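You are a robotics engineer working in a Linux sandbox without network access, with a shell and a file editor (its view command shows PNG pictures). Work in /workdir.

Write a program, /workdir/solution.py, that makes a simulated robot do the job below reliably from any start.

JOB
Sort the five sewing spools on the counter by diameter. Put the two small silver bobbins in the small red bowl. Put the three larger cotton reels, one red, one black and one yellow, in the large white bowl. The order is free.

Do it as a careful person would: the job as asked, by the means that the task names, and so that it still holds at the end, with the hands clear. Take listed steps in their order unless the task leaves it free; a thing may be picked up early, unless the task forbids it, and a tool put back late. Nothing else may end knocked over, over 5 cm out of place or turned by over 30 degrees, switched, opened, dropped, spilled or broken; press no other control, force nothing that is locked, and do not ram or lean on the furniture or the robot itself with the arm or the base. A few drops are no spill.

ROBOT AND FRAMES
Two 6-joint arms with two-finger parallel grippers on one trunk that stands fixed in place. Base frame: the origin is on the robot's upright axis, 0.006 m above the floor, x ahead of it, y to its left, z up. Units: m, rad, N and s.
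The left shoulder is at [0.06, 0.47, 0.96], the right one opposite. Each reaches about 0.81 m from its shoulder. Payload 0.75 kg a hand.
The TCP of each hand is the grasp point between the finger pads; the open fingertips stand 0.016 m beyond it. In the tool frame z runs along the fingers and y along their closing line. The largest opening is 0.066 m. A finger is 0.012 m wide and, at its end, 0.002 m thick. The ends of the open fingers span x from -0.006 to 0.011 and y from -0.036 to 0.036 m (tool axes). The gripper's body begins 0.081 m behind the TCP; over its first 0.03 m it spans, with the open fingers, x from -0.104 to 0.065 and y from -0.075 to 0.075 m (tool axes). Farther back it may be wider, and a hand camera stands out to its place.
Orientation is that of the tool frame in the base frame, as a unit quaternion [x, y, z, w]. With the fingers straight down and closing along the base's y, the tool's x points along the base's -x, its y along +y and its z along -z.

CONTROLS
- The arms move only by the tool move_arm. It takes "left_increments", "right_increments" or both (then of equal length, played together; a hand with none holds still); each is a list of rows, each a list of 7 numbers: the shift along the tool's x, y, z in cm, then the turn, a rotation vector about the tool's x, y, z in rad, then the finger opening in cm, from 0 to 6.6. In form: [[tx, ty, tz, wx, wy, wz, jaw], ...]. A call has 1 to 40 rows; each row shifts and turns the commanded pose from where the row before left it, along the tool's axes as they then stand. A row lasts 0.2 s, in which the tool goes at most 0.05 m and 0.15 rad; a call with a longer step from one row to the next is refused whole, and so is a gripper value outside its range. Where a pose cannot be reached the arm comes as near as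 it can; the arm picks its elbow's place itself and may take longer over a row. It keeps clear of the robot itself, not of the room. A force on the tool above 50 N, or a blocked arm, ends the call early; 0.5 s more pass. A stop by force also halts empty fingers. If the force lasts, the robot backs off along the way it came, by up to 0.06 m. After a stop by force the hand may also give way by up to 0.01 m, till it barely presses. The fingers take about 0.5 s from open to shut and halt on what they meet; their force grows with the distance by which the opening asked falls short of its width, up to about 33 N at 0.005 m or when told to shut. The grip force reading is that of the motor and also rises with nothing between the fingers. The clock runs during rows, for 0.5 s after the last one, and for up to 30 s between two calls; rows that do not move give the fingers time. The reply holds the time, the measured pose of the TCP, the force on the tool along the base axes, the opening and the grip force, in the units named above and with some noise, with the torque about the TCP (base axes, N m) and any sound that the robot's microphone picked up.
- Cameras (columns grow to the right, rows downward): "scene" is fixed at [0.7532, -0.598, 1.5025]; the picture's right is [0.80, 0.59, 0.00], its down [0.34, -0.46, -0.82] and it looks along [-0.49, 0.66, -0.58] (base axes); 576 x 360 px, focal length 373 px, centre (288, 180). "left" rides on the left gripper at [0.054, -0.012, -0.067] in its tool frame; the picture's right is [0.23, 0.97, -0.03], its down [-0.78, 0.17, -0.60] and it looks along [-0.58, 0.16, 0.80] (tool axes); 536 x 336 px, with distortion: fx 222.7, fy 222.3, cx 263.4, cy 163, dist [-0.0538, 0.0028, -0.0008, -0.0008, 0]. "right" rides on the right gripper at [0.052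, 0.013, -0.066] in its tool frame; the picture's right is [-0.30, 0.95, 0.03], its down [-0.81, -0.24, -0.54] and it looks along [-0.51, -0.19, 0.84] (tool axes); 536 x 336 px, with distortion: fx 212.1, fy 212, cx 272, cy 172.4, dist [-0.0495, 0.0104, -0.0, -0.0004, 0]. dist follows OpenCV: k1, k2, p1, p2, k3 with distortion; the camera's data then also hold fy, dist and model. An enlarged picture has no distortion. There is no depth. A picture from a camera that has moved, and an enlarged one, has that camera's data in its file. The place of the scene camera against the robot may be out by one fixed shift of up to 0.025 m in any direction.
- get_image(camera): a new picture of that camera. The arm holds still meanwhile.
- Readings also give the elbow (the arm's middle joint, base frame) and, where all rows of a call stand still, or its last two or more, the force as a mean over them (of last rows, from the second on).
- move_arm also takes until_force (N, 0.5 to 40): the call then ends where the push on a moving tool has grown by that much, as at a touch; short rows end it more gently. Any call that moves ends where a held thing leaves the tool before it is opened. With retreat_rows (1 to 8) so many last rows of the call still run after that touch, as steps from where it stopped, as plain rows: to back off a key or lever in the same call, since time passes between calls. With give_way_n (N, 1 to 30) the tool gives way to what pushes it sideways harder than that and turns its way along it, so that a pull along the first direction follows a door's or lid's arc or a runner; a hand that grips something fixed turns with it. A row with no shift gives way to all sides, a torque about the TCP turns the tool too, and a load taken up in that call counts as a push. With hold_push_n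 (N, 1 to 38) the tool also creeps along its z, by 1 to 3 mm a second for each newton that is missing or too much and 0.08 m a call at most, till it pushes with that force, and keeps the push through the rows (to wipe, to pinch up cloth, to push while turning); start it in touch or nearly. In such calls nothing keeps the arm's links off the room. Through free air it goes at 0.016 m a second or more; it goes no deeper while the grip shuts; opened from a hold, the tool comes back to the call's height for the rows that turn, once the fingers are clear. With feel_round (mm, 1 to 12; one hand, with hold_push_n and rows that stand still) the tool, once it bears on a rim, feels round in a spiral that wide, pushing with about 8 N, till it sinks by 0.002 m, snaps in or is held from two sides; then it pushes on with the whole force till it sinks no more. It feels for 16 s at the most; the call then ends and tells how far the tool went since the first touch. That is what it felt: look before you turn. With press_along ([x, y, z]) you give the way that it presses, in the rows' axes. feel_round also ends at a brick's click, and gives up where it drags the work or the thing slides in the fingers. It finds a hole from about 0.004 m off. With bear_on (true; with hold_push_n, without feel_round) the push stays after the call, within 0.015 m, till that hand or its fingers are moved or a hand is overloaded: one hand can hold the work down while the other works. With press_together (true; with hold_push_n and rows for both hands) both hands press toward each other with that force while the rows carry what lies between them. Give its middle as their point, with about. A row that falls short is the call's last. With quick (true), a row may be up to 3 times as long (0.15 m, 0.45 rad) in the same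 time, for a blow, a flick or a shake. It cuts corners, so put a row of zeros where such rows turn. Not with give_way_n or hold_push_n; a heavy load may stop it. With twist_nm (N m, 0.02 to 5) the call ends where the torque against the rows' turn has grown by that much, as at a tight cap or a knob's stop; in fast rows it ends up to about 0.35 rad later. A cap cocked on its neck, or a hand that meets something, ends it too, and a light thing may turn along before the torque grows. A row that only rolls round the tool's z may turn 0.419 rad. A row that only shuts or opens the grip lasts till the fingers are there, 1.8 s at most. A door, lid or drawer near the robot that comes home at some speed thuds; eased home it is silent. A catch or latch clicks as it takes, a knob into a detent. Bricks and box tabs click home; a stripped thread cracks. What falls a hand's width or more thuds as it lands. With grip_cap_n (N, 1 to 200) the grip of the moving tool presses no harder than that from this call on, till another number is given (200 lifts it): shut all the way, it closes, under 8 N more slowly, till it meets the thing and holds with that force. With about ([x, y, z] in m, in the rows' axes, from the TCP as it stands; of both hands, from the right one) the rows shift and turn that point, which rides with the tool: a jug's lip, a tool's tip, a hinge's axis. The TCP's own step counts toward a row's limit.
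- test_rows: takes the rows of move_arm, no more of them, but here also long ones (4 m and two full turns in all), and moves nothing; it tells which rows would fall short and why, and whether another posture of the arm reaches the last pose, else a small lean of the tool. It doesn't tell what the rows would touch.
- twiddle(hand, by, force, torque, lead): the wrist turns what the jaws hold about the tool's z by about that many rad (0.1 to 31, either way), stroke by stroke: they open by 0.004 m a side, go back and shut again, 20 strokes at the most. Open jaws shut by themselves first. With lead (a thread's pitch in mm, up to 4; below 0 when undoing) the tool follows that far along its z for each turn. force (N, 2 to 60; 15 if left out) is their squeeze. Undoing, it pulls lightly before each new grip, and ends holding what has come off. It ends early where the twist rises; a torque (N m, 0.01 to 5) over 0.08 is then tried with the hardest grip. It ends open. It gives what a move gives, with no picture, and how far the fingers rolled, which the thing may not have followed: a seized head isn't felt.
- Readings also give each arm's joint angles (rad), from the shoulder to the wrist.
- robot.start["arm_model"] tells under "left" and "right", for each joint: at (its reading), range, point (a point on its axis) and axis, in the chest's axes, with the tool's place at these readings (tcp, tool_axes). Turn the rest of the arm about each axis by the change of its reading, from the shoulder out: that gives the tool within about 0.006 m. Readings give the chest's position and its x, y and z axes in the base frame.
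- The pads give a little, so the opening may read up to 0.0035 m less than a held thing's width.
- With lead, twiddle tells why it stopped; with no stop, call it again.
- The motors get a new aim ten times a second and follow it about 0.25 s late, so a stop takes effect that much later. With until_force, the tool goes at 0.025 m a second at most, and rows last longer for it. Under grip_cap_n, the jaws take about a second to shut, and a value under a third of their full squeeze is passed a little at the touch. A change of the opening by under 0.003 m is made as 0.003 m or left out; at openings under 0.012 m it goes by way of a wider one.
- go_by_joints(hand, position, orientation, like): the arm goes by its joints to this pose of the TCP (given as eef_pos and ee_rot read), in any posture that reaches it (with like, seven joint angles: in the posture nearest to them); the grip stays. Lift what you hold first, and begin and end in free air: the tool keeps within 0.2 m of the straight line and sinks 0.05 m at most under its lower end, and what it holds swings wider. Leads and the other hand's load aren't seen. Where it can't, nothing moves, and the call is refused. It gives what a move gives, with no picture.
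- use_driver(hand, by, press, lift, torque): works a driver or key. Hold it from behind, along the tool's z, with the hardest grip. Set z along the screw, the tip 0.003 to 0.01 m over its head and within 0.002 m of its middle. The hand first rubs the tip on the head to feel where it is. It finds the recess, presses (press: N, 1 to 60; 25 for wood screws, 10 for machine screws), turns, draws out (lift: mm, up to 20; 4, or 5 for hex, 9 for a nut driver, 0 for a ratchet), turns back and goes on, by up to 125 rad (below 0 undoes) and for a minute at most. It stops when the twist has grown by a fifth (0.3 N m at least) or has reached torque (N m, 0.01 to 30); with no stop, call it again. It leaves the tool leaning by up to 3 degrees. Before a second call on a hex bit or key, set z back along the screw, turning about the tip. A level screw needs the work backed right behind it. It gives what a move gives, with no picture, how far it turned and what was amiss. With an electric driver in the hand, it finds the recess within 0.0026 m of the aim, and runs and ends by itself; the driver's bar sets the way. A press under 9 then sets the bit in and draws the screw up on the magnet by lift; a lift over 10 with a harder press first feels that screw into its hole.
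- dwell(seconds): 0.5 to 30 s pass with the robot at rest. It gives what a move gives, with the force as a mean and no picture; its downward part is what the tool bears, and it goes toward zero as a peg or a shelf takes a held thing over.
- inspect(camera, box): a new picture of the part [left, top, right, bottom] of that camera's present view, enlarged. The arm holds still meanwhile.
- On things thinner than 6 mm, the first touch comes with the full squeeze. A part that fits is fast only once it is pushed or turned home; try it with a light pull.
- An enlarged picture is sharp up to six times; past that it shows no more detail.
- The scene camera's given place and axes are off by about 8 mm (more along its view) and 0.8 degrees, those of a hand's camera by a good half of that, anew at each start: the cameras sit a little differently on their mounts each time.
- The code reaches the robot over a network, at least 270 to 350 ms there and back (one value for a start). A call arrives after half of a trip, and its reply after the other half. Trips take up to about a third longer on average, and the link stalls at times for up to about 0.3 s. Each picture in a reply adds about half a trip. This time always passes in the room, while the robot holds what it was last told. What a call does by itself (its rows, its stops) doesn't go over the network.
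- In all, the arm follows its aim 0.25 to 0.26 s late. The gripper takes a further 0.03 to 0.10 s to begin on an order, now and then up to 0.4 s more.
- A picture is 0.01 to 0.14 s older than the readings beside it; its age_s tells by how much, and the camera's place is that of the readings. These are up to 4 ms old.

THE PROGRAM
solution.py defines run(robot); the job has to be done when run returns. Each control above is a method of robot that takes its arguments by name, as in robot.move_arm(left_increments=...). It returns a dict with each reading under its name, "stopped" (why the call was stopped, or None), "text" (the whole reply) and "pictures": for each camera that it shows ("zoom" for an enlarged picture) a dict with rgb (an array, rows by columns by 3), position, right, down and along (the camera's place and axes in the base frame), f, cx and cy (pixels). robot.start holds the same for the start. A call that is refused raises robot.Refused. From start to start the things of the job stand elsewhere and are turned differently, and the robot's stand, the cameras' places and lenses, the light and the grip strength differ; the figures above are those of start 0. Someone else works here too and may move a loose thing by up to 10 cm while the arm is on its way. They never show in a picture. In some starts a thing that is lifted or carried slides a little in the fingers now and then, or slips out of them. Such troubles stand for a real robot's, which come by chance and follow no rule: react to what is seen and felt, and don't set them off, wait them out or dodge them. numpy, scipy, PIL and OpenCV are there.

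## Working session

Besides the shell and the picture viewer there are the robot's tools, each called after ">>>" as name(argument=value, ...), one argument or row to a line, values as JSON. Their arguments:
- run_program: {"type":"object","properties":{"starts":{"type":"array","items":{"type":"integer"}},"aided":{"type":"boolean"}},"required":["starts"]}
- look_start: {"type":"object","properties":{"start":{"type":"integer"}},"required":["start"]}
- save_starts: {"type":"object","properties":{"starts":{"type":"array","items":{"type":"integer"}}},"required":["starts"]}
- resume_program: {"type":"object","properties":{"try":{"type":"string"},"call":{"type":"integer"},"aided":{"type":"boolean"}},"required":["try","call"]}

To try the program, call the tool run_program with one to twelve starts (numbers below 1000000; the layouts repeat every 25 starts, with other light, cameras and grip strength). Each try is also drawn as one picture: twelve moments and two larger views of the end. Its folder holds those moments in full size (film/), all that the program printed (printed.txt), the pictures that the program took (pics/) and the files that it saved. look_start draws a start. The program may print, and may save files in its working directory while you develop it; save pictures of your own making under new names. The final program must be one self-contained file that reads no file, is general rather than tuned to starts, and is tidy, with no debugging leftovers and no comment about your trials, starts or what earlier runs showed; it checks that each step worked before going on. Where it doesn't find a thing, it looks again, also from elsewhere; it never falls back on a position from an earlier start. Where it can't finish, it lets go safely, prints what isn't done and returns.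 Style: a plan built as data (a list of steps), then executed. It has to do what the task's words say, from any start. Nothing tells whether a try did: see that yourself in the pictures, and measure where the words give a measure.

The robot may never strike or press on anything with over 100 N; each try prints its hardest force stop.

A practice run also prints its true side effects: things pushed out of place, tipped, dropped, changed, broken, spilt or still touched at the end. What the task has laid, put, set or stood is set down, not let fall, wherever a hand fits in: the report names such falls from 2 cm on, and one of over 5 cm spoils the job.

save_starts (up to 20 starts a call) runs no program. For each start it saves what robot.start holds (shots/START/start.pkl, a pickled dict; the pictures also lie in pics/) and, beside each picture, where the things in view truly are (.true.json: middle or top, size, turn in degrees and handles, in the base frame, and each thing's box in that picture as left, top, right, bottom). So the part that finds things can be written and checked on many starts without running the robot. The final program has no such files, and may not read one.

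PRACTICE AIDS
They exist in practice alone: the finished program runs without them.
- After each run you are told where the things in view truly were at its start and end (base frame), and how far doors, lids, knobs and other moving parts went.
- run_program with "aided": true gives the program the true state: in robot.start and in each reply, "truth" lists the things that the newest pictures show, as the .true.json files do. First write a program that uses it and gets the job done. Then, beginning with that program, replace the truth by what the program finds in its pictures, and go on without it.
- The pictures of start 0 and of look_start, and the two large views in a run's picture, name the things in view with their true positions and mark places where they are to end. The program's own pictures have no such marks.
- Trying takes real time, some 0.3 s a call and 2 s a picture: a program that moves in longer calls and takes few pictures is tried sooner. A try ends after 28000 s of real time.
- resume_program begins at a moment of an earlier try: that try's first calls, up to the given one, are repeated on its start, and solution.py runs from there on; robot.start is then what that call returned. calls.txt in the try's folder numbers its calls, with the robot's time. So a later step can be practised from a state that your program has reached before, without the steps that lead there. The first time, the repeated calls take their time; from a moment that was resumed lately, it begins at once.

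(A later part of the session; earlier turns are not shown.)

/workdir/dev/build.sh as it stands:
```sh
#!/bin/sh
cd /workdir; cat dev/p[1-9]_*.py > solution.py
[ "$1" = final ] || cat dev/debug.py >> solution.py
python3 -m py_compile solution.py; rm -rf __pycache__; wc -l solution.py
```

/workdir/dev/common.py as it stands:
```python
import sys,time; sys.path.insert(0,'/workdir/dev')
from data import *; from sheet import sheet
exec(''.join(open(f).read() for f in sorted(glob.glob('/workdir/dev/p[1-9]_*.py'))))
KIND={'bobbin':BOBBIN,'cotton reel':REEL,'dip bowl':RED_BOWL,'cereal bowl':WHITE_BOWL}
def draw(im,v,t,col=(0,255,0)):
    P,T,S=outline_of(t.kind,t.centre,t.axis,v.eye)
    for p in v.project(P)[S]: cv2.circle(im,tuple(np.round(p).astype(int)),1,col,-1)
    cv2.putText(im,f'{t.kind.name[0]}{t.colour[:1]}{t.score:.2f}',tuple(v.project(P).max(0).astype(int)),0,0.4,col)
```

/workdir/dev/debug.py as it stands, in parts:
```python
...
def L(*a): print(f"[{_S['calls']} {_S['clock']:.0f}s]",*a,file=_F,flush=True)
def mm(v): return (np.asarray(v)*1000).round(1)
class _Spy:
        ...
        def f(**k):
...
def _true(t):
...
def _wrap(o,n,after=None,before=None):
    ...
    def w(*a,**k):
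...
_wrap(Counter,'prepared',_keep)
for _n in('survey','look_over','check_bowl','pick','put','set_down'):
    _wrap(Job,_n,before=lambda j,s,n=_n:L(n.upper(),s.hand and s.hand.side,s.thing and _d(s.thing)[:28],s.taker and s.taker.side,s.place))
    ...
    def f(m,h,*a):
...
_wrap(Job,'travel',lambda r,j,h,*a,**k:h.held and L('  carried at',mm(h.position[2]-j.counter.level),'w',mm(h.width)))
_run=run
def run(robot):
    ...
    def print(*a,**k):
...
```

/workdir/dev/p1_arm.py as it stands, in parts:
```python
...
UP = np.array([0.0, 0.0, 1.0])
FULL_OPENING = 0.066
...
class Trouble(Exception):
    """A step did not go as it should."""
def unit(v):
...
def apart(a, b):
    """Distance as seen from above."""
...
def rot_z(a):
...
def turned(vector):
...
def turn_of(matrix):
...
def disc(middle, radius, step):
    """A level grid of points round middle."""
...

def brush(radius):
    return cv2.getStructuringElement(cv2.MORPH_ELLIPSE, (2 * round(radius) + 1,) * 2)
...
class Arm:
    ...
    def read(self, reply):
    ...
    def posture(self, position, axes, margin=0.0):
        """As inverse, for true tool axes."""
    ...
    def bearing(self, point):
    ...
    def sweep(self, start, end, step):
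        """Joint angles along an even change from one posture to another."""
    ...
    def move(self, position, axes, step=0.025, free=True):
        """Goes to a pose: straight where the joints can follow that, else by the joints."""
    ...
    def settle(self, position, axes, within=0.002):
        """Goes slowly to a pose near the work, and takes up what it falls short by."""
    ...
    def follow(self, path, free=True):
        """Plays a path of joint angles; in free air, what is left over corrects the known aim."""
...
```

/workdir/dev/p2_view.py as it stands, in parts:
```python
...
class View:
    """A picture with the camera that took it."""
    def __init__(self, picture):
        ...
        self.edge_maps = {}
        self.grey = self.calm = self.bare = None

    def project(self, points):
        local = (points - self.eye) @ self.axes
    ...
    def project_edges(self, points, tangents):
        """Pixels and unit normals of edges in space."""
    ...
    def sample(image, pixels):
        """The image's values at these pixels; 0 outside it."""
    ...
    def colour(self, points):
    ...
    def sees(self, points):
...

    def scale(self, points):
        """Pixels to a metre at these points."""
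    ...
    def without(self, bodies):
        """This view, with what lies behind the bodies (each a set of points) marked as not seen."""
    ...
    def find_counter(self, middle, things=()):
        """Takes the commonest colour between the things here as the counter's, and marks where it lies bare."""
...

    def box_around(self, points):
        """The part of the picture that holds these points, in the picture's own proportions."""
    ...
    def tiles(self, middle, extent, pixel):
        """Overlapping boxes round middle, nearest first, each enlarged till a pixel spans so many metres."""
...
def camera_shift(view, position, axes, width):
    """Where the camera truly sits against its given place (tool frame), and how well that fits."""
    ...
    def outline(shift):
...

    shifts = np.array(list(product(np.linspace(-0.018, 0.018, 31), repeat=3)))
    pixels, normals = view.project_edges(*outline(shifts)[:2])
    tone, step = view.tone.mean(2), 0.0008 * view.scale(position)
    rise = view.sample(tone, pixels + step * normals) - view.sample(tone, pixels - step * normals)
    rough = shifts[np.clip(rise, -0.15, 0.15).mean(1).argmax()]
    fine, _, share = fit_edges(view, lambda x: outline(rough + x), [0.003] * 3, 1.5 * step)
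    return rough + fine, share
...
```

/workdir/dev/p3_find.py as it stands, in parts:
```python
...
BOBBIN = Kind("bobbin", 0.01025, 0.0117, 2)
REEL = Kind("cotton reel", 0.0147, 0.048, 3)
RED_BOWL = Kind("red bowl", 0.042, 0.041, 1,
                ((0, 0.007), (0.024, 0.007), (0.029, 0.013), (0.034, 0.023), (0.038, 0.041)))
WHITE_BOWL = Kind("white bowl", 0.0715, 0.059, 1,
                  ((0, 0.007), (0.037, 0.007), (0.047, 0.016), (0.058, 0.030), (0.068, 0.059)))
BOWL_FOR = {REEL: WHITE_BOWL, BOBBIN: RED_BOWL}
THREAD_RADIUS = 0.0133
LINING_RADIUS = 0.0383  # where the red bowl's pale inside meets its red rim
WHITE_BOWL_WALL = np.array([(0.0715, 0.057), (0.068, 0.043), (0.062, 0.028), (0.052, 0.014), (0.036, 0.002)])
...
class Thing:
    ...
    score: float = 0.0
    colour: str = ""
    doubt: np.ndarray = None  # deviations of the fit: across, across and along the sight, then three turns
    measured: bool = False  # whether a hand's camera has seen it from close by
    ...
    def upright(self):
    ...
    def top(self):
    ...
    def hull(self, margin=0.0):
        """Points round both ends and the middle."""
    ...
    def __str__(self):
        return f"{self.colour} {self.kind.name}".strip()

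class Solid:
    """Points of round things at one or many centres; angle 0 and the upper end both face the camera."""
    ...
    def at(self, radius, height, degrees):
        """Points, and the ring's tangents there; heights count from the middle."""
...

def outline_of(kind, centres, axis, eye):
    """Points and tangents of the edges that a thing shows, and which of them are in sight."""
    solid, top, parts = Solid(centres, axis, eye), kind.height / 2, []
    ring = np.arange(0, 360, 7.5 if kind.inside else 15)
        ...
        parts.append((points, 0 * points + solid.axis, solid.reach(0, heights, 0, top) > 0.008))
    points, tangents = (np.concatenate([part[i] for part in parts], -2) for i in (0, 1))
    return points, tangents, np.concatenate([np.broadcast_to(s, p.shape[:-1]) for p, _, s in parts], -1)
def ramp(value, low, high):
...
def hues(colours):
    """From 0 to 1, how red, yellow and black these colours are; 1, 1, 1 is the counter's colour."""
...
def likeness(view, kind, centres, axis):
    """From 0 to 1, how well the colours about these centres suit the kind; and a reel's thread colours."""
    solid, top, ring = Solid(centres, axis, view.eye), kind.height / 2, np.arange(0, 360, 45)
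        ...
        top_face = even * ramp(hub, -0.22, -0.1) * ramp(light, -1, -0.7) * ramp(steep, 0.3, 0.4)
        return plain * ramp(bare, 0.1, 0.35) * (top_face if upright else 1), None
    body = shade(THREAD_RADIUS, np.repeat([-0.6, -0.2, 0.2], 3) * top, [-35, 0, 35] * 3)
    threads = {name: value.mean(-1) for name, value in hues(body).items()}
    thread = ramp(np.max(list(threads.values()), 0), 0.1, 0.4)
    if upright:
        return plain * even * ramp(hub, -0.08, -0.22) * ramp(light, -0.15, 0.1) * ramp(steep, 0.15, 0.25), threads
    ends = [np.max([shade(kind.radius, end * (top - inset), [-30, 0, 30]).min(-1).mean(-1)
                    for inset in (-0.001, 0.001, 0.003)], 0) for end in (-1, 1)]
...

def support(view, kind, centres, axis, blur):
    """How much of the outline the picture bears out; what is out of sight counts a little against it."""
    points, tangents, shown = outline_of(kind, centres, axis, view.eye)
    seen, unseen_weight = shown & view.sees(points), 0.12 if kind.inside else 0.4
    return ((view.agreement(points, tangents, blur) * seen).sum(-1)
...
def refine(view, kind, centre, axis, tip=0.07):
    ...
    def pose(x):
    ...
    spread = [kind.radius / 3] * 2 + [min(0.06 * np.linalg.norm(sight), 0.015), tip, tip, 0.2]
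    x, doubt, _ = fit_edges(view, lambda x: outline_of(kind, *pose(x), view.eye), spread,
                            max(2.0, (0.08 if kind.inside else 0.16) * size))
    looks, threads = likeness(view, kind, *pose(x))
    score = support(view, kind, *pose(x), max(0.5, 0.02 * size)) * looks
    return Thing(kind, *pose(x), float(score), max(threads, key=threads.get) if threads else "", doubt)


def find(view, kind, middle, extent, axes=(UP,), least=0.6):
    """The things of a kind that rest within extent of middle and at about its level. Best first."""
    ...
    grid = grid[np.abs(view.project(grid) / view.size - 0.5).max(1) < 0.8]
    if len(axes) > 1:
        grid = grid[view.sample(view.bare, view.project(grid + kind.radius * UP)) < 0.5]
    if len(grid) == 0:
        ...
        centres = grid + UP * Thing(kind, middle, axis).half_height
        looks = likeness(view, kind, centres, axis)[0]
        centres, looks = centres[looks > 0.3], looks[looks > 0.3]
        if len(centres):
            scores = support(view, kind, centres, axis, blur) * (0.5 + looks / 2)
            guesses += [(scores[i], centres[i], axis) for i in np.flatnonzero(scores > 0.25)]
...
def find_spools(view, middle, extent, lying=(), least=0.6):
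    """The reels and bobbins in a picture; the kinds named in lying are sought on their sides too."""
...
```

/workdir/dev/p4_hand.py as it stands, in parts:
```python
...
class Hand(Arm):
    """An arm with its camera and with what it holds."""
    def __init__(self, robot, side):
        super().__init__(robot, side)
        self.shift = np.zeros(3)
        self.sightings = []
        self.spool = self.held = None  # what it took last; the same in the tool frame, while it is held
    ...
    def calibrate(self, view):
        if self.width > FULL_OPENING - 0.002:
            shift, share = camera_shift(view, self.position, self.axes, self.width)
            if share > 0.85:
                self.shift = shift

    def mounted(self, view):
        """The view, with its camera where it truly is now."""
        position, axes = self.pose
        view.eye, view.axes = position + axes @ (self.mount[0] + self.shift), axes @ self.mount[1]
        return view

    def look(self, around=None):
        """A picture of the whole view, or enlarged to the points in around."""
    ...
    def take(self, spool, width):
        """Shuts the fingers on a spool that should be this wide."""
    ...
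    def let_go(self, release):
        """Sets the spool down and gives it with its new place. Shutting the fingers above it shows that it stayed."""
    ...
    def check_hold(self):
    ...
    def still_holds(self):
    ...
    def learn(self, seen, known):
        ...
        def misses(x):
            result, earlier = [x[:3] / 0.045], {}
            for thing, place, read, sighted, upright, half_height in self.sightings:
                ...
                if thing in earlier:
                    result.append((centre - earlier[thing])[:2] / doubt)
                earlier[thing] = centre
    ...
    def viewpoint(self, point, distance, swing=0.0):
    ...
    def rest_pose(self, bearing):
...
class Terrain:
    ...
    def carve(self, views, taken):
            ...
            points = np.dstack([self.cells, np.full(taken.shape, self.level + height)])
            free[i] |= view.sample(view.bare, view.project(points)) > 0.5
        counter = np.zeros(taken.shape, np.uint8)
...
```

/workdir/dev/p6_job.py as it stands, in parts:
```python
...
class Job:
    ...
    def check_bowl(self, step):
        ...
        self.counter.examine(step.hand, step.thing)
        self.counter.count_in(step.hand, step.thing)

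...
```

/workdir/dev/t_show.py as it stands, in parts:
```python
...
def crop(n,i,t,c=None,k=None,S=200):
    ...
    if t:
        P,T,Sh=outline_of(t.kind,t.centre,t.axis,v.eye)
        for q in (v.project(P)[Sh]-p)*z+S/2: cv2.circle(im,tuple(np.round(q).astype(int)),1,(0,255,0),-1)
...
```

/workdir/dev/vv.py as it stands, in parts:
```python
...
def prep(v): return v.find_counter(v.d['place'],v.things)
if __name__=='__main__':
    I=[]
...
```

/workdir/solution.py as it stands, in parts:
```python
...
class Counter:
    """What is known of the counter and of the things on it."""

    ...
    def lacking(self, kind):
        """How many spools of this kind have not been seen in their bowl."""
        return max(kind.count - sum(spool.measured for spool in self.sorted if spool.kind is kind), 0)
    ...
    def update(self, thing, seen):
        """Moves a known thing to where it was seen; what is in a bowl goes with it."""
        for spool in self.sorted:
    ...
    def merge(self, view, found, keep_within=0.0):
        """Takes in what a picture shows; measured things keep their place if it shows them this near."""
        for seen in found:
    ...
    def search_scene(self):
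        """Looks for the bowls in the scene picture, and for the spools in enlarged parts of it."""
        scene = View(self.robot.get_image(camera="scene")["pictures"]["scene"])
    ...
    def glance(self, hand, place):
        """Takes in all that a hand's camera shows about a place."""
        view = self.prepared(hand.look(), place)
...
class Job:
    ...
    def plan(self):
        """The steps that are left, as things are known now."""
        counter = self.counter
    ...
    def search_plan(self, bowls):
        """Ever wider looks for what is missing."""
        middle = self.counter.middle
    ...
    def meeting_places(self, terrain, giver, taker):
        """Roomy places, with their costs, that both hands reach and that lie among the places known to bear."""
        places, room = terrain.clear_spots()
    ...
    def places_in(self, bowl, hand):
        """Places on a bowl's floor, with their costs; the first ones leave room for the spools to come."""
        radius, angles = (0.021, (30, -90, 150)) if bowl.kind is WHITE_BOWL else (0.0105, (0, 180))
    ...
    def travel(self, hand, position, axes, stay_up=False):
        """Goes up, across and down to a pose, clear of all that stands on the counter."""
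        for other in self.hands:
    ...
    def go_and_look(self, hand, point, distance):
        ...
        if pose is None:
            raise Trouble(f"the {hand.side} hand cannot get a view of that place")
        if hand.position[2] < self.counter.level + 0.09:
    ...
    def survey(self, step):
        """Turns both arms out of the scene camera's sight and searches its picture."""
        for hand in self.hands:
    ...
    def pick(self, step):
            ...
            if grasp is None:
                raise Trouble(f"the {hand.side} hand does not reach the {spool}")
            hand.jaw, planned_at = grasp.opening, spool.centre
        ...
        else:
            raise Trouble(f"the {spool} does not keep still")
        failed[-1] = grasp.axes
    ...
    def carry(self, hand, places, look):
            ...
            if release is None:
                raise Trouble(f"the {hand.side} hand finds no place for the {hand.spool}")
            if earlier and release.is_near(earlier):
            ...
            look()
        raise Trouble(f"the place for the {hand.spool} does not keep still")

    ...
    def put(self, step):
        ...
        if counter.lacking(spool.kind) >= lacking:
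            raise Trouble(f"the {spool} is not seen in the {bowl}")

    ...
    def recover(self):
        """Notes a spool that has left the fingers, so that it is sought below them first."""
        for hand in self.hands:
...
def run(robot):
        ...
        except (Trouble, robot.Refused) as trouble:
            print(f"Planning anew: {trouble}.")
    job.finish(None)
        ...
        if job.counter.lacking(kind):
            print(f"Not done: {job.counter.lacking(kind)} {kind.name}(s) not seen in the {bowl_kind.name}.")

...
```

```bash
cd /workdir/dev; python3 - <<'E'
from sub import sub
# --- memory and time
sub('p1','''def brush(radius):''','''def in_batches(function, items):
    return np.concatenate([function(part) for part in np.array_split(items, len(items) // 1500 + 1)])


def brush(radius):''')
sub('p2','''    shifts = np.array(list(product(np.linspace(-0.018, 0.018, 31), repeat=3)))
    pixels, normals = view.project_edges(*outline(shifts)[:2])
    tone, step = view.tone.mean(2), 0.0008 * view.scale(position)
    rise = view.sample(tone, pixels + step * normals) - view.sample(tone, pixels - step * normals)
    rough = shifts[np.clip(rise, -0.15, 0.15).mean(1).argmax()]
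''','''    def contrast(shifts):
        pixels, normals = view.project_edges(*outline(shifts)[:2])
        rise = view.sample(tone, pixels + step * normals) - view.sample(tone, pixels - step * normals)
        return np.clip(rise, -0.15, 0.15).mean(1)

    tone, step = view.tone.mean(2), 0.0008 * view.scale(position)
    guesses = np.array(list(product(np.linspace(-0.018, 0.018, 31), repeat=3)))
    rough = guesses[in_batches(contrast, guesses).argmax()]
''')
sub('p2','''        self.grey = self.calm = self.bare = None
''','''        self.grey = self.calm = self.bare = None
        self.crowded = False  # spools stand so close here that only their tops can be relied on
''')
sub('p2','''    def box_around(self, points):''','''    def shed(self):
        """Keeps only the camera and where the counter lies bare."""
        self.rgb = self.tone = self.edge_maps = self.calm = self.unhidden = None

    def box_around(self, points):''')
sub('p3','''        looks = likeness(view, kind, centres, axis)[0]
''','''        looks = in_batches(lambda part: likeness(view, kind, part, axis)[0], centres)
''')
sub('p3','''scores = support(view, kind, centres, axis, blur) * (0.5 + looks / 2)''','''scores = in_batches(lambda part: support(view, kind, part, axis, blur), centres) * (0.5 + looks / 2)''')
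sub('p4','''        if self.width > FULL_OPENING - 0.002:
            shift, share = camera_shift(view, self.position, self.axes, self.width)
            if share > 0.85:
                self.shift = shift
''','''        """Finds the camera's true place from the first pictures that show the open fingers well."""
        if self.width > FULL_OPENING - 0.002 and len(self.shifts) < 3:
            shift, share = camera_shift(view, self.position, self.axes, self.width)
            if share > 0.85:
                self.shifts.append(shift)
''')
sub('p4','        self.shift = np.zeros(3)\n','        self.shifts = []\n')
sub('p4','''        view.eye, view.axes = position + axes @ (self.mount[0] + self.shift), axes @ self.mount[1]''','''        shift = np.median(self.shifts, 0) if self.shifts else 0
        view.eye, view.axes = position + axes @ (self.mount[0] + shift), axes @ self.mount[1]''')
sub('p4','[x[:3] / 0.045], {}','[x[:3] / [0.045, 0.045, 0.025]], {}')
sub('p4','(centre - earlier[thing])[:2] / doubt)','(centre - earlier[thing])[:2] / (2 * doubt))')
# --- detector
sub('p3','''        return plain * ramp(bare, 0.1, 0.35) * (top_face if upright else 1), None''','''        return plain * ramp(bare + view.crowded, 0.1, 0.35) * (top_face if upright else 1), None''')
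sub('p3','''        return plain * even * ramp(hub, -0.08, -0.22) * ramp(light, -0.15, 0.1) * ramp(steep, 0.15, 0.25), threads
''','''        from_above = plain * even * ramp(hub, -0.08, -0.22) * ramp(light, -0.15, 0.1) * ramp(steep, 0.15, 0.25)
        from_beside = thread * ramp(steep, 0.35, 0.25) * (solid.run[..., 0] < 0.18)
        return np.maximum(from_above, from_beside), threads
''')
sub('p3','''    points, tangents, shown = outline_of(kind, centres, axis, view.eye)
    seen, unseen''','''    points, tangents, shown = outline_of(view, kind, centres, axis)
    seen, unseen''')
sub('p3','outline_of(kind, *pose(x), view.eye)','outline_of(view, kind, *pose(x))')
sub('p3','def outline_of(kind, centres, axis, eye):','def outline_of(view, kind, centres, axis):')
sub('p3','Solid(centres, axis, eye), kind.height / 2, []','Solid(centres, axis, view.eye), kind.height / 2, []')
sub('p3','''    points, tangents = (np.concatenate([part[i]''','''    if view.crowded and abs(axis[2]) > 0.7:
        parts[1:] = [(points, tangents, False) for points, tangents, _ in parts[1:]]
    points, tangents = (np.concatenate([part[i]''')
sub('p3','''def support(view''','''def hub_match(view, centre, axis):
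    """From 0 to 1, how well a face seen from above shows a reel's one round hole, and no print."""
    solid = Solid(centre, axis, view.eye)
    if abs(axis[2]) < 0.7 or solid.rise[0] - REEL.height / 2 < 0.3 * solid.run[0]:
        return 1.0
    radii = np.linspace(0, 0.75 * REEL.radius, 200)
    light = view.colour(solid.at(radii, REEL.height / 2, 137.5 * np.arange(200))[0]).mean(1)
    blur = 0.0007 + 1.2 / view.scale(centre)
    ideal = ramp(radii, HUB_RADIUS - blur, HUB_RADIUS + blur)
    return ramp(unit(light - light.mean()) @ unit(ideal - ideal.mean()), 0.55, 0.8)


def support(view''')
sub('p3','''max(0.5, 0.02 * size)) * looks
''','''max(0.5, 0.02 * size)) * looks
    if kind is REEL:
        score *= hub_match(view, *pose(x))
''')
sub('p3','THREAD_RADIUS = 0.0133\n','THREAD_RADIUS, HUB_RADIUS = 0.0133, 0.0028\n')
sub('common','outline_of(t.kind,t.centre,t.axis,v.eye)','outline_of(v,t.kind,t.centre,t.axis)')
E
cat > t_det.py <<'E'
exec(open('/workdir/dev/vv.py').read().split("if __name__")[0])
from multiprocessing import Pool
import os
def do(run):
    out=[]
    for c,v in load(run).items():
        by=v.d['by']; tag='bowl' if 'count_in' in by else 'glance' if 'glance' in by else 'zoom' if 'examine' in by else 'tile'
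        if tag not in TAGS or (tag=='tile' and v.focal[0]<520): continue
        prep(v); pl=v.d['place'].copy(); ext={'bowl':.043,'glance':.2,'zoom':.06,'tile':.42}[tag]
        if tag=='bowl': v.crowded=True; v.bare[:]=0; pl[2]+=.007
        F=find_spools(v,pl,ext,LY,0.4); T=[t for t in v.d['truth'] if t['name'] in('bobbin','cotton reel')]; used=[]
        B=[t for t in v.d['truth'] if 'bowl' in t['name']]
        for t in T:
            k=KIND[t['name']]; C=np.array(t['centre']); up=not 45<t['tilt']<135; inb=any(apart(C,b['centre'])<.05 for b in B)
            m=sorted([f for f in F if f.kind is k and f.upright==up and apart(f.centre,C)<(.05 if tag=='tile' else .016 if tag=='bowl' else .028)],key=lambda f:apart(f.centre,C)); used+=m
            if apart(C,pl)<ext-.015 and C[2]<pl[2]+.045 and (tag=='bowl')==inb and (tag=='bowl' or v.sees(Thing(k,C,UP).hull(.002)).all()):
                out.append((tag,k.name,up,True,m[0].score if m else 0,f'{run}:{c}'))
        out+=[(tag,f.kind.name,f.upright,False,f.score,f'{run}:{c}') for f in F if f not in used]
    return out
TAGS=os.environ.get('T','bowl zoom').split(); LY=(REEL,BOBBIN) if os.environ.get('LY') else ()
if __name__=='__main__':
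    R=[f.split('/')[-2] for p in sys.argv[1:] for f in sorted(glob.glob(f'/workdir/runs/{p}/views.pkl'))]
    with Pool(2) as p: O=sum(p.map(do,R,1),[])
    for key in sorted({o[:4] for o in O}):
        S=sorted([o[4:] for o in O if o[:4]==key],reverse=not key[3])
        print(key[0],key[1][:3],'up' if key[2] else 'LYING','true' if key[3] else 'FALSE',len(S),'med %.2f'%np.median([s[0] for s in S]),' '.join(f"{s:.2f}({w.replace('_start','s')})" for s,w in S[:5]),[round(100*s) for s,_ in S[5:12]])
E
cd ..; time T="bowl zoom tile glance" python3 dev/t_det.py '011_*' 008_start0
```

```text
bowl bob up FALSE 4 med 0.47 0.52(011s5:10) 0.49(011s8:16) 0.45(011s8:10) 0.41(011s3:19) []
bowl bob up true 27 med 0.91 0.58(011s8:166) 0.62(011s8:185) 0.70(011s8:185) 0.74(011s8:166) 0.84(011s10:148) [84, 85, 85, 87, 87, 87, 88]
bowl cot up true 48 med 0.98 0.84(011s4:280) 0.85(011s4:210) 0.89(011s4:280) 0.92(011s4:210) 0.93(011s4:159) [95, 95, 96, 96, 96, 96, 96]
glance bob up FALSE 141 med 0.45 0.68(011s5:200) 0.62(011s3:322) 0.62(011s8:201) 0.60(008s0:124) 0.59(011s3:327) [58, 57, 57, 57, 56, 55, 54]
glance bob up true 87 med 0.81 0.00(011s5:125) 0.43(011s4:81) 0.44(011s4:7) 0.48(011s4:87) 0.48(011s4:188) [48, 49, 49, 49, 50, 52, 53]
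glance cot up true 89 med 0.89 0.00(008s0:17) 0.65(011s4:148) 0.68(011s3:22) 0.68(011s4:81) 0.74(011s4:137) [76, 77, 77, 79, 81, 81, 82]
tile bob up FALSE 42 med 0.42 0.54(011s4:4) 0.53(011s8:172) 0.53(011s8:5) 0.51(011s4:4) 0.48(011s5:228) [46, 46, 46, 45, 44, 44, 44]
tile bob up true 23 med 0.78 0.55(008s0:7) 0.55(008s0:4) 0.60(011s3:6) 0.69(011s8:6) 0.72(011s5:6) [74, 74, 75, 75, 77, 77, 78]
tile cot up true 23 med 0.88 0.64(008s0:7) 0.68(008s0:4) 0.75(011s8:4) 0.86(011s10:5) 0.86(008s0:7) [87, 88, 88, 88, 88, 88, 88]
zoom bob up FALSE 9 med 0.43 0.46(011s3:255) 0.46(011s5:218) 0.45(011s3:271) 0.44(011s3:329) 0.43(011s3:307) [41, 41, 41, 41]
zoom bob up true 33 med 0.88 0.73(011s8:145) 0.74(011s3:152) 0.81(011s8:148) 0.81(011s5:160) 0.81(011s4:246) [81, 83, 84, 85, 85, 85, 85]
zoom cot up FALSE 2 med 0.64 0.65(011s4:55) 0.64(011s4:56) []
zoom cot up true 57 med 0.94 0.88(011s10:82) 0.89(011s4:88) 0.89(011s4:21) 0.89(011s4:56) 0.90(008s0:30) [90, 91, 91, 91, 92, 92, 93]
real	4m3.269s
user	7m29.982s
sys	0m2.735s
```

```bash
cd /workdir/dev; cat > p5_counter.py <<'E'


# ---------------------------------------------------------------- what is where

SURE = {BOBBIN: 0.65, REEL: 0.7, RED_BOWL: 0.78, WHITE_BOWL: 0.78}  # least score of a thing seen from close by


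class Counter:
    """What is known of the counter and of the things on it."""

    def __init__(self, robot, hands):
        self.robot = robot
        self.scene_eye = np.array(robot.start["pictures"]["scene"]["position"])
        self.ahead = np.mean([hand.base for hand in hands], 0) + [0.42, 0, 0]
        self.level = self.ahead[2]  # a first guess, till the hands' cameras have measured it
        self.things = []  # bowls and loose spools
        self.sorted = []  # spools in their bowl
        self.views = []
        self.footing = []  # places that are known to bear something
        self.mistaken = []  # what turned out to be something else
        self.fallen = set()  # kinds of spool that may lie on their sides
        self.lost_at, self.searches = None, 0

    def bowl(self, kind):
        return max((thing for thing in self.things if thing.kind is kind),
                   key=lambda thing: thing.score + thing.measured, default=None)

    @property
    def bowls(self):
        return [bowl for bowl in map(self.bowl, BOWL_FOR.values()) if bowl]

    @property
    def middle(self):
        return self.below(np.mean(([bowl.centre for bowl in self.bowls] + [self.ahead])[:2], 0))

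    def below(self, point):
        return np.r_[point[:2], self.level]

    def lacking(self, kind):
        """How many spools of this kind have not been seen in their bowl."""
        return max(kind.count - sum(spool.measured for spool in self.sorted if spool.kind is kind), 0)

    def loose(self, kind):
        spools = [thing for thing in self.things if thing.kind is kind]
        return sorted(spools, key=lambda spool: -spool.score)[:self.lacking(kind)]

    def all_found(self, least=0.0):
        return len(self.bowls) == 2 and all(
            sum(spool.score > least for spool in self.loose(kind)) == self.lacking(kind) for kind in BOWL_FOR)

    def terrain(self, without=None):
        return Terrain(self.middle, self.things + self.sorted, self.views[-30:], without)

    def prepared(self, view, place):
        return view.find_counter(self.below(place), self.things)

    def in_its_bowl(self, spool):
        bowl = self.bowl(BOWL_FOR.get(spool.kind))
        return bowl is not None and apart(spool.centre, bowl.centre) < bowl.kind.radius - 0.004

    def update(self, thing, seen):
        """Moves a known thing to where it was seen; what is in a bowl goes with it."""
        for spool in self.sorted:
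            if thing is self.bowl(BOWL_FOR[spool.kind]):
                spool.centre = spool.centre + (seen.centre - thing.centre) * [1, 1, 0]
        thing.centre, thing.axis = seen.centre, UP if seen.upright else seen.axis
        thing.score = max(thing.score, seen.score)

    def lose(self, thing, place):
        """Begins a new search for a thing that was last at this place."""
        self.lost_at, self.searches = self.below(place), 0
        self.fallen.add(thing.kind)

    def merge(self, view, found, keep_within):
        """Takes in what a picture shows; measured things keep their place if it shows them this near."""
        for seen in found:
            sight = seen.centre - view.eye
            seen.centre = view.eye + sight * (self.level + seen.half_height - view.eye[2]) / sight[2]
        new, known = [seen for seen in found if not self.in_its_bowl(seen)], list(self.things)
        for thing, seen in sorted(product(known, new), key=lambda pair: apart(pair[0].centre, pair[1].centre)):
            distance = apart(thing.centre, seen.centre)
            reach = 0.14 if thing.kind.inside or view.is_bare(thing.centre) else 0.04
            if thing.kind is seen.kind and thing in known and seen in new and distance < reach:
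                known.remove(thing)
                new.remove(seen)
                if distance > keep_within * thing.measured:
                    self.update(thing, seen)
        self.things += [seen for seen in new if seen.score > 0.8 or not any(
            other.kind is seen.kind and apart(other.centre, seen.centre) < 0.025 for other in self.mistaken)]

    def search_scene(self):
        """Looks for the bowls in the scene picture, and for the spools in enlarged parts of it."""
        scene = View(self.robot.get_image(camera="scene")["pictures"]["scene"])
        for offset in (0, -0.35, 0.35):
            place = self.below(self.ahead + [0, offset, 0])
            self.prepared(scene, place)
            for kind in BOWL_FOR.values():
                self.merge(scene, find(scene, kind, place, 0.45, least=0.5)[:1], 0.04)
        for box in scene.tiles(self.middle, 0.4, 0.0008):
            if self.all_found(0.65):
                break
            tile = self.prepared(View(self.robot.inspect(camera="scene", box=box)["pictures"]["zoom"]), self.middle)
            self.merge(tile, find_spools(tile, self.middle, 0.42, self.fallen, 0.56), 0.04)

    def take_in(self, view, place):
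        place = self.below(place)
        for kind in BOWL_FOR.values():
            self.merge(view, find(view, kind, place, 0.25, least=0.75)[:1], 0.006)
        spools = find_spools(view, place, 0.2, self.fallen, 0.63)
        self.merge(view, spools, 0.004)
        self.footing += [spool.centre for spool in spools if spool.score > 0.8]

    def glance(self, hand, place):
        """Takes in all that a hand's camera shows about a place."""
        view = self.prepared(hand.look(), place)
        self.take_in(view, place)
        for earlier in self.views:
            earlier.shed()
        self.views.append(view)
        return view

    def close_up(self, hand, thing):
        """The thing as an enlarged picture shows it, or None."""
        place, least = self.below(thing.centre), SURE[thing.kind]
        for reach in (0.015, 0.045):
            zoom = self.prepared(hand.look(thing.hull(reach)), place)
            found = (find(zoom, thing.kind, place, reach, least=least) if thing.kind.inside
                     else find_spools(zoom, place, reach + 0.04, self.fallen & {thing.kind}, least))
            found = [seen for seen in found if seen.kind is thing.kind and apart(seen.centre, place) < reach]
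            if found:
                return min(found, key=lambda seen: apart(seen.centre, place))
        return None

    def examine(self, hand, thing):
        """Finds a thing again with a hand's camera and measures it; False if it has been moved some way off."""
        expected, skew = thing.centre, hand.skew
        view = self.glance(hand, expected)
        if apart(thing.centre, expected) > 0.04:
            return False
        seen = self.close_up(hand, thing)
        if seen is None:
            self.things.remove(thing)
            if thing.measured or view.is_bare(thing.centre):
                self.lose(thing, expected)
            else:
                self.mistaken.append(thing)
            raise Trouble(f"the {thing} is not where it was thought to be")
        self.level = hand.learn(seen, thing)
        if np.linalg.norm(turn_of(hand.skew @ skew.T)) > 0.01:
            self.take_in(hand.mounted(view), expected)
        self.update(thing, seen)
        thing.measured = True
        self.things = [other for other in self.things if other is thing or other.kind is not thing.kind
                       or apart(other.centre, thing.centre) > 1.4 * thing.kind.radius]
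        self.footing.append(thing.centre)
        return True

    def count_in(self, hand, bowl):
        """Looks into a bowl. A spool that was put there counts once it is seen, and as long as it is not missed."""
        kind = next(kind for kind in BOWL_FOR if BOWL_FOR[kind] is bowl.kind)
        zoom = self.prepared(hand.look(bowl.hull(0.01)), bowl.centre)
        zoom.crowded = True
        floor = self.below(bowl.centre) + bowl.kind.inside[0][1] * UP
        found = [seen for seen in find_spools(zoom, floor, 0.6 * bowl.kind.radius, {kind}, 0.5) if seen.kind is kind]
        new, missed = list(found), [spool for spool in self.sorted if spool.kind is kind]
        for spool, seen in sorted(product(missed, new), key=lambda pair: np.linalg.norm(
                pair[0].centre - pair[1].centre) - 0.03 * pair[1].score):
            if spool in missed and seen in new and (seen.score > 0.62 or apart(spool.centre, seen.centre) < 0.012):
                missed.remove(spool)
                new.remove(seen)
                spool.centre, spool.axis, spool.measured = seen.centre, seen.axis, True
        uncovered = zoom.without(seen.hull() for seen in found)
        for spool in missed:
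            spool.measured = spool.measured and not uncovered.sees(spool.top)
        self.sorted += [replace(seen, measured=True) for seen in new if seen.score > 0.75]
E
cat > p6_job.py <<'E'


# ---------------------------------------------------------------- the job

ROUNDS = 30
TRIES_FOR_EACH = 6
CLEARANCE = 0.012
TRAVEL_HEIGHT = 0.125
STEEPEST_IN_BOWL = {REEL: np.radians(38), BOBBIN: np.radians(26)}


@dataclass
class Step:
    action: str  # a method of Job
    hand: Hand = None
    thing: Thing = None
    taker: Hand = None  # the hand that takes a spool on from the counter, if it does not go straight to its bowl
    place: np.ndarray = None


def effort(hand, point):
    """The lean that the hand needs to work above a point; of two hands that need none, the nearer wins."""
    return least_tilt(hand, point + 0.04 * UP) + 0.01 * apart(point, hand.shoulder)


class Job:
    def __init__(self, robot):
        self.hands = [Hand(robot, side) for side in ("left", "right")]
        self.counter = Counter(robot, self.hands)
        self.failed_grasps = {}

    # ------------------------------------------------------------ planning

    def plan(self):
        """The steps that are left, as things are known now."""
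        counter = self.counter
        for hand in self.hands:
            if hand.held:
                return [Step("set_down", hand, hand.spool, hand)]
        steps = [self.bowl_step(bowl) for bowl in counter.bowls[::-1] if not bowl.measured]
        if steps:
            return steps + self.look_steps([counter.middle])
        for kind, bowl_kind in BOWL_FOR.items():
            spools = [spool for spool in counter.loose(kind)
                      if counter.bowl(bowl_kind) and len(self.failed_grasps.get(spool, ())) < TRIES_FOR_EACH]
            for spool in sorted(spools, key=lambda spool: effort(self.nearest_hand(spool.top), spool.top)):
                steps += self.route(spool, counter.bowl(bowl_kind))
        if counter.all_found():
            return steps
        search = self.search_plan(wide=not steps)[counter.searches:][:1]
        counter.searches += len(search)
        return search or steps

    def nearest_hand(self, point):
        return min(self.hands, key=lambda hand: apart(point, hand.shoulder))

    def bowl_step(self, bowl):
        return Step("check_bowl", self.nearest_hand(bowl.centre), bowl)

    def look_steps(self, places):
        return [Step("look_over", self.nearest_hand(place), place=place) for place in places
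                if place is not None and self.nearest_hand(place).viewpoint(place, 0.18)]

    def search_plan(self, wide):
        """Ever wider looks for what is missing."""
        counter = self.counter
        near = self.look_steps([counter.lost_at]) + [
            self.bowl_step(bowl) for bowl in counter.bowls
            if counter.lost_at is not None and apart(bowl.centre, counter.lost_at) < 0.15] + [Step("survey")]
        rings = [counter.middle + radius * rot_z(angle)[:, 1] for radius, count in ((0, 1), (0.16, 6), (0.32, 10))
                 for angle in np.arange(count) * 2 * np.pi / count]
        far = [self.bowl_step(bowl) for bowl in counter.bowls] + self.look_steps(rings) + [Step("survey")]
        return near + far if wide else near

    def route(self, spool, bowl):
        """One hand takes the spool to its bowl, unless a change of grip on the counter lets it arrive more upright."""
        def steepest(hand, place):
            return max(effort(hand, np.r_[place[:2], spool.top[2]]), effort(hand, bowl.top))

        carrier = min(self.hands, key=lambda hand: steepest(hand, spool.centre))
        giver, taker = self.nearest_hand(spool.centre), self.nearest_hand(bowl.centre)
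        lean = steepest(carrier, spool.centre)
        if lean > STEEPEST_IN_BOWL[spool.kind] and any(
                steepest(taker, place) < lean - 0.1
                for place, _ in self.meeting_places(self.counter.terrain(spool), giver, taker)[:1]):
            return [Step("pick", giver, spool, taker), Step("set_down", giver, spool, taker),
                    Step("pick", taker, spool), Step("put", taker, spool)]
        return [Step("pick", carrier, spool), Step("put", carrier, spool)]

    def meeting_places(self, terrain, giver, taker):
        """Roomy places, with their costs, that both hands reach and that lie among the places known to bear."""
        places, room = terrain.clear_spots()
        footing = cv2.convexHull(np.float32(self.counter.footing)[:, :2].copy())
        outside = -np.array([cv2.pointPolygonTest(footing, tuple(place), True) for place in places])
        costs = (4 * ramp(room, 0.06, 0.02) ** 2 + 1200 * np.maximum(outside, 0) ** 2
                 + apart(places, self.counter.middle)
                 + sum(weight * ramp(apart(places, hand.shoulder), 0.5, 0.9) ** 2
                       for hand, weight in ((giver, 6), (taker, 12))))
        chosen = []
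        for i in np.argsort(costs)[:400]:
            if len(chosen) < 10 and all(apart(places[i], place) > 0.02 for place, _ in chosen):
                chosen.append((self.counter.below(places[i]), costs[i]))
        return chosen

    @staticmethod
    def places_in(bowl, hand):
        """Places on a bowl's floor, with their costs; the first ones leave room for the spools to come."""
        places = ([(0.021, 30, 0), (0.021, -90, 1), (0.021, 150, 2)] if bowl.kind is WHITE_BOWL
                  else [(0.013, 0, 0), (0.011, 180, 1)])
        places += [(places[0][0] + 0.001, angle, 3) for angle in range(0, 360, 30)] + [(0, 0, 4)]
        return [(bowl.centre + distance * rot_z(hand.bearing(bowl.centre) + np.radians(angle))[:, 0], cost)
                for distance, angle, cost in places]

    # ------------------------------------------------------------ moving about

    def travel(self, hand, position, axes, stay_up=False):
        """Goes up, across and down to a pose, clear of all that stands on the counter."""
        for other in self.hands:
            if other is not hand and not other.parked:
                self.park(other)
        hand.parked = False
        terrain, (start, start_axes) = self.counter.terrain(), hand.pose
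        points = np.vstack([gripper_points(max(hand.jaw, hand.width))] + hand.load())
        turn = turn_of(axes @ start_axes.T)
        lift = CLEARANCE + terrain.lift_over(np.array([
            self.counter.below(start + s * (position - start)) + points @ (turned(s * turn) @ start_axes).T
            for s in np.linspace(0, 1, 40)]))
        if not hand.held and apart(start, position) > 0.12:
            lift = max(lift, TRAVEL_HEIGHT)
        height = terrain.level + lift
        if start[2] < height - 0.004:
            hand.move(*hand.raised(start, start_axes, height), 0.015)
        hand.move(*hand.raised(position, axes, max(height, position[2])))
        if position[2] < height - 0.004 and not stay_up:
            hand.move(*hand.raised(position, axes, position[2]), 0.015)

    def go_and_look(self, hand, point, distance):
        pose = hand.viewpoint(point, distance)
        if pose is None:
            raise Trouble(f"the {hand.side} hand cannot get a view of that place")
        if hand.position[2] < self.counter.level + 0.09:
            hand.move(*hand.raised(*hand.pose, self.counter.level + 0.1), 0.015)
        hand.jaw = FULL_OPENING
        self.travel(hand, *pose)

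    def go_and_examine(self, hand, thing):
        for _ in range(3):
            self.go_and_look(hand, thing.top, 0.11)
            if self.counter.examine(hand, thing):
                return
        raise Trouble(f"the {thing} does not keep still")

    def park(self, hand, bearing=0.0):
        position, axes = hand.rest_pose(bearing)
        if hand.position[2] < self.counter.level + 0.15:
            hand.move(*hand.raised(*hand.pose, self.counter.level + 0.16), 0.02)
        hand.jaw = hand.jaw if hand.held else FULL_OPENING
        hand.follow(hand.sweep(hand.joints, hand.posture(position, axes), 0.04))
        hand.parked = bearing == 0

    def carry(self, step, bowl=None):
        """Takes the held spool above a place in the bowl or on the counter, looks again, and sets it down."""
        hand, counter, release = step.hand, self.counter, None
        for _ in range(5):
            terrain, earlier = counter.terrain(), release
            places = (self.places_in(bowl, hand) if bowl
                      else self.meeting_places(terrain, hand, step.taker) + [(hand.spool.centre, 10)])
            release = plan_release(hand, places, terrain, earlier)
            if release is None:
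                raise Trouble(f"the {hand.side} hand finds no place for the {hand.spool}")
            above = release.position + (hand.spool.kind.height + 0.008) * UP
            if bowl:
                above += 0.4 * (release.position + release.axes @ hand.held.centre - bowl.centre) * [1, 1, 0]
            if earlier and release.is_near(earlier):
                hand.move(*hand.raised(above, release.axes, min(above[2], hand.position[2] - 0.004)), 0.01)
                return hand.let_go(release)
            self.travel(hand, above, release.axes, stay_up=True)
            hand.check_hold()
            if bowl:
                counter.examine(hand, bowl)
            else:
                counter.glance(hand, release.position)
        raise Trouble(f"the place for the {hand.spool} does not keep still")

    # ------------------------------------------------------------ the steps

    def survey(self, step):
        """Turns both arms out of the scene camera's sight and searches its picture."""
        for hand in sorted(self.hands, key=lambda hand: hand.parked):
            self.park(hand, hand.bearing_clear_of(self.counter.scene_eye, disc(self.counter.middle, 0.35, 0.05)))
        self.counter.search_scene()

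    def look_over(self, step):
        self.go_and_look(step.hand, step.place, 0.18)
        self.counter.glance(step.hand, step.place)

    def check_bowl(self, step):
        self.go_and_examine(step.hand, step.thing)
        self.counter.count_in(step.hand, step.thing)

    def pick(self, step):
        hand, spool, counter = step.hand, step.thing, self.counter
        if spool not in counter.loose(spool.kind):
            raise Trouble(f"a better look has ruled out one {spool}")
        failed = self.failed_grasps.setdefault(spool, [])
        failed.append(np.eye(3))
        self.go_and_examine(hand, spool)
        goals = ([place for place, _ in self.meeting_places(counter.terrain(spool), hand, step.taker)]
                 if step.taker else [counter.bowl(BOWL_FOR[spool.kind]).top]) + [spool.centre]
        for _ in range(4):
            grasp = plan_grasp(hand, spool, counter.terrain(spool), effort(hand, goals[0]), failed)
            if grasp is None:
                raise Trouble(f"the {hand.side} hand does not reach the {spool}")
            hand.jaw, planned_at = grasp.opening, spool.centre
            self.travel(hand, grasp.position + 0.024 * UP - 0.036 * grasp.axes[:, 2], grasp.axes)
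            if not counter.examine(hand, spool):
                raise Trouble(f"the {spool} has been moved")
            if apart(spool.centre, planned_at) < 0.008:
                break
        else:
            raise Trouble(f"the {spool} does not keep still")
        failed[-1] = grasp.axes
        position = grasp_position(spool, grasp.axes, spool.centre[2] - spool.half_height)
        hand.move(position + 0.012 * UP - 0.018 * grasp.axes[:, 2], grasp.axes, 0.01)
        hand.settle(position, grasp.axes)
        hand.take(spool, grasp.width)
        counter.things.remove(spool)
        failed.pop()

    def set_down(self, step):
        self.counter.things.append(self.carry(step))

    def put(self, step):
        hand, counter = step.hand, self.counter
        bowl = counter.bowl(BOWL_FOR[step.thing.kind])
        spool = replace(self.carry(step, bowl), measured=False)
        counter.sorted.append(spool)
        self.check_bowl(replace(step, thing=bowl))
        if not spool.measured:
            counter.lose(spool, bowl.centre)
            raise Trouble(f"the {spool} is not seen in the {bowl}")

    # ------------------------------------------------------------ when a step fails, and at the end

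    def recover(self):
        """Notes a spool that has left the fingers, so that it is sought below them first."""
        for hand in self.hands:
            if hand.held and not hand.still_holds():
                hand.held = None
                self.counter.lose(hand.spool, hand.position)

    def finish(self, step):
        for hand in self.hands:
            if not hand.parked:
                self.park(hand)

    def execute(self, plan):
        for step in plan:
            getattr(self, step.action)(step)


def run(robot):
    job = Job(robot)
    for _ in range(ROUNDS):
        try:
            job.recover()
            plan = job.plan()
            if not plan:
                break
            job.execute(plan)
        except (Trouble, robot.Refused) as trouble:
            print(f"Planning anew: {trouble}.")
    job.finish(None)
    for kind, bowl_kind in BOWL_FOR.items():
        if job.counter.lacking(kind):
            print(f"Not done: {job.counter.lacking(kind)} {kind.name}(s) not seen in the {bowl_kind.name}.")
E
python3 - <<'E'
from sub import sub
sub('p2','''    def scale(self, points):''','''    def is_bare(self, points):
        """Whether bare counter shows behind these points."""
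        return self.sample(self.bare, self.project(points)) > 0.5

    def scale(self, points):''')
sub('p3','''    if len(axes) > 1:
        grid = grid[view.sample(view.bare, view.project(grid + kind.radius * UP)) < 0.5]''','''    if len(axes) > 1 and not view.crowded:
        grid = grid[~view.is_bare(grid + kind.radius * UP)]''')
sub('p4','view.sample(view.bare, view.project(points)) > 0.5','view.is_bare(points)')
# the thread's colour name is not needed
sub('p3','''    colour: str = ""
''','')
sub('p3','''        return f"{self.colour} {self.kind.name}".strip()''','''        return self.kind.name''')
sub('p3','''suit the kind; and a reel's thread colours."""''','''suit the kind."""''')
s=open('p3_find.py').read().replace('), None\n',')\n').replace('), threads\n',')\n'); open('p3_find.py','w').write(s)
sub('p3','''    threads = {name: value.mean(-1) for name, value in hues(body).items()}
    thread = ramp(np.max(list(threads.values()), 0), 0.1, 0.4)''','''    thread = ramp(np.max([share.mean(-1) for share in hues(body).values()], 0), 0.1, 0.4)''')
sub('p3','''    looks, threads = likeness(view, kind, *pose(x))
    score = support(view, kind, *pose(x), max(0.5, 0.02 * size)) * looks''','''    score = support(view, kind, *pose(x), max(0.5, 0.02 * size)) * likeness(view, kind, *pose(x))''')
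sub('p3',''' max(threads, key=threads.get) if threads else "", doubt)''',' doubt)')
sub('p3','likeness(view, kind, part, axis)[0]','likeness(view, kind, part, axis)')
sub('common','{t.colour[:1]}','')
sub('p4','''            position, axes = self.pose
            spool.centre, spool.axis =''','''            position, axes = self.pose
            if position[2] > release.position[2] + 0.01:
                raise Trouble(f"something is in the way of the {spool}")
            spool.centre, spool.axis =''')
sub('debug','''_run=run''','''def _held(v,c,h,pl):
    if h.held:
        p,R=h.pose; t=replace(h.held,centre=p+R@h.held.centre); u=_true(t)
        if u: L('  held: true - thought (tool)',mm(R.T@(u['centre']-t.centre)),'tilt',u['tilt'],'thought',round(np.degrees(np.arccos(abs((R@h.held.axis)[2])))))
_wrap(Counter,'glance',_held)
_run=run''')
E
cat > /workdir/dev/ends.sh <<'E'
#!/bin/sh
for d in /workdir/runs/$1_*; do echo "== $d"; grep -e '>>' -e '!!' -e Error $d/log.txt | cut -c1-${2:-200}; done
E
chmod +x ends.sh; cd ..; dev/build.sh
```

```text
1507 solution.py
```

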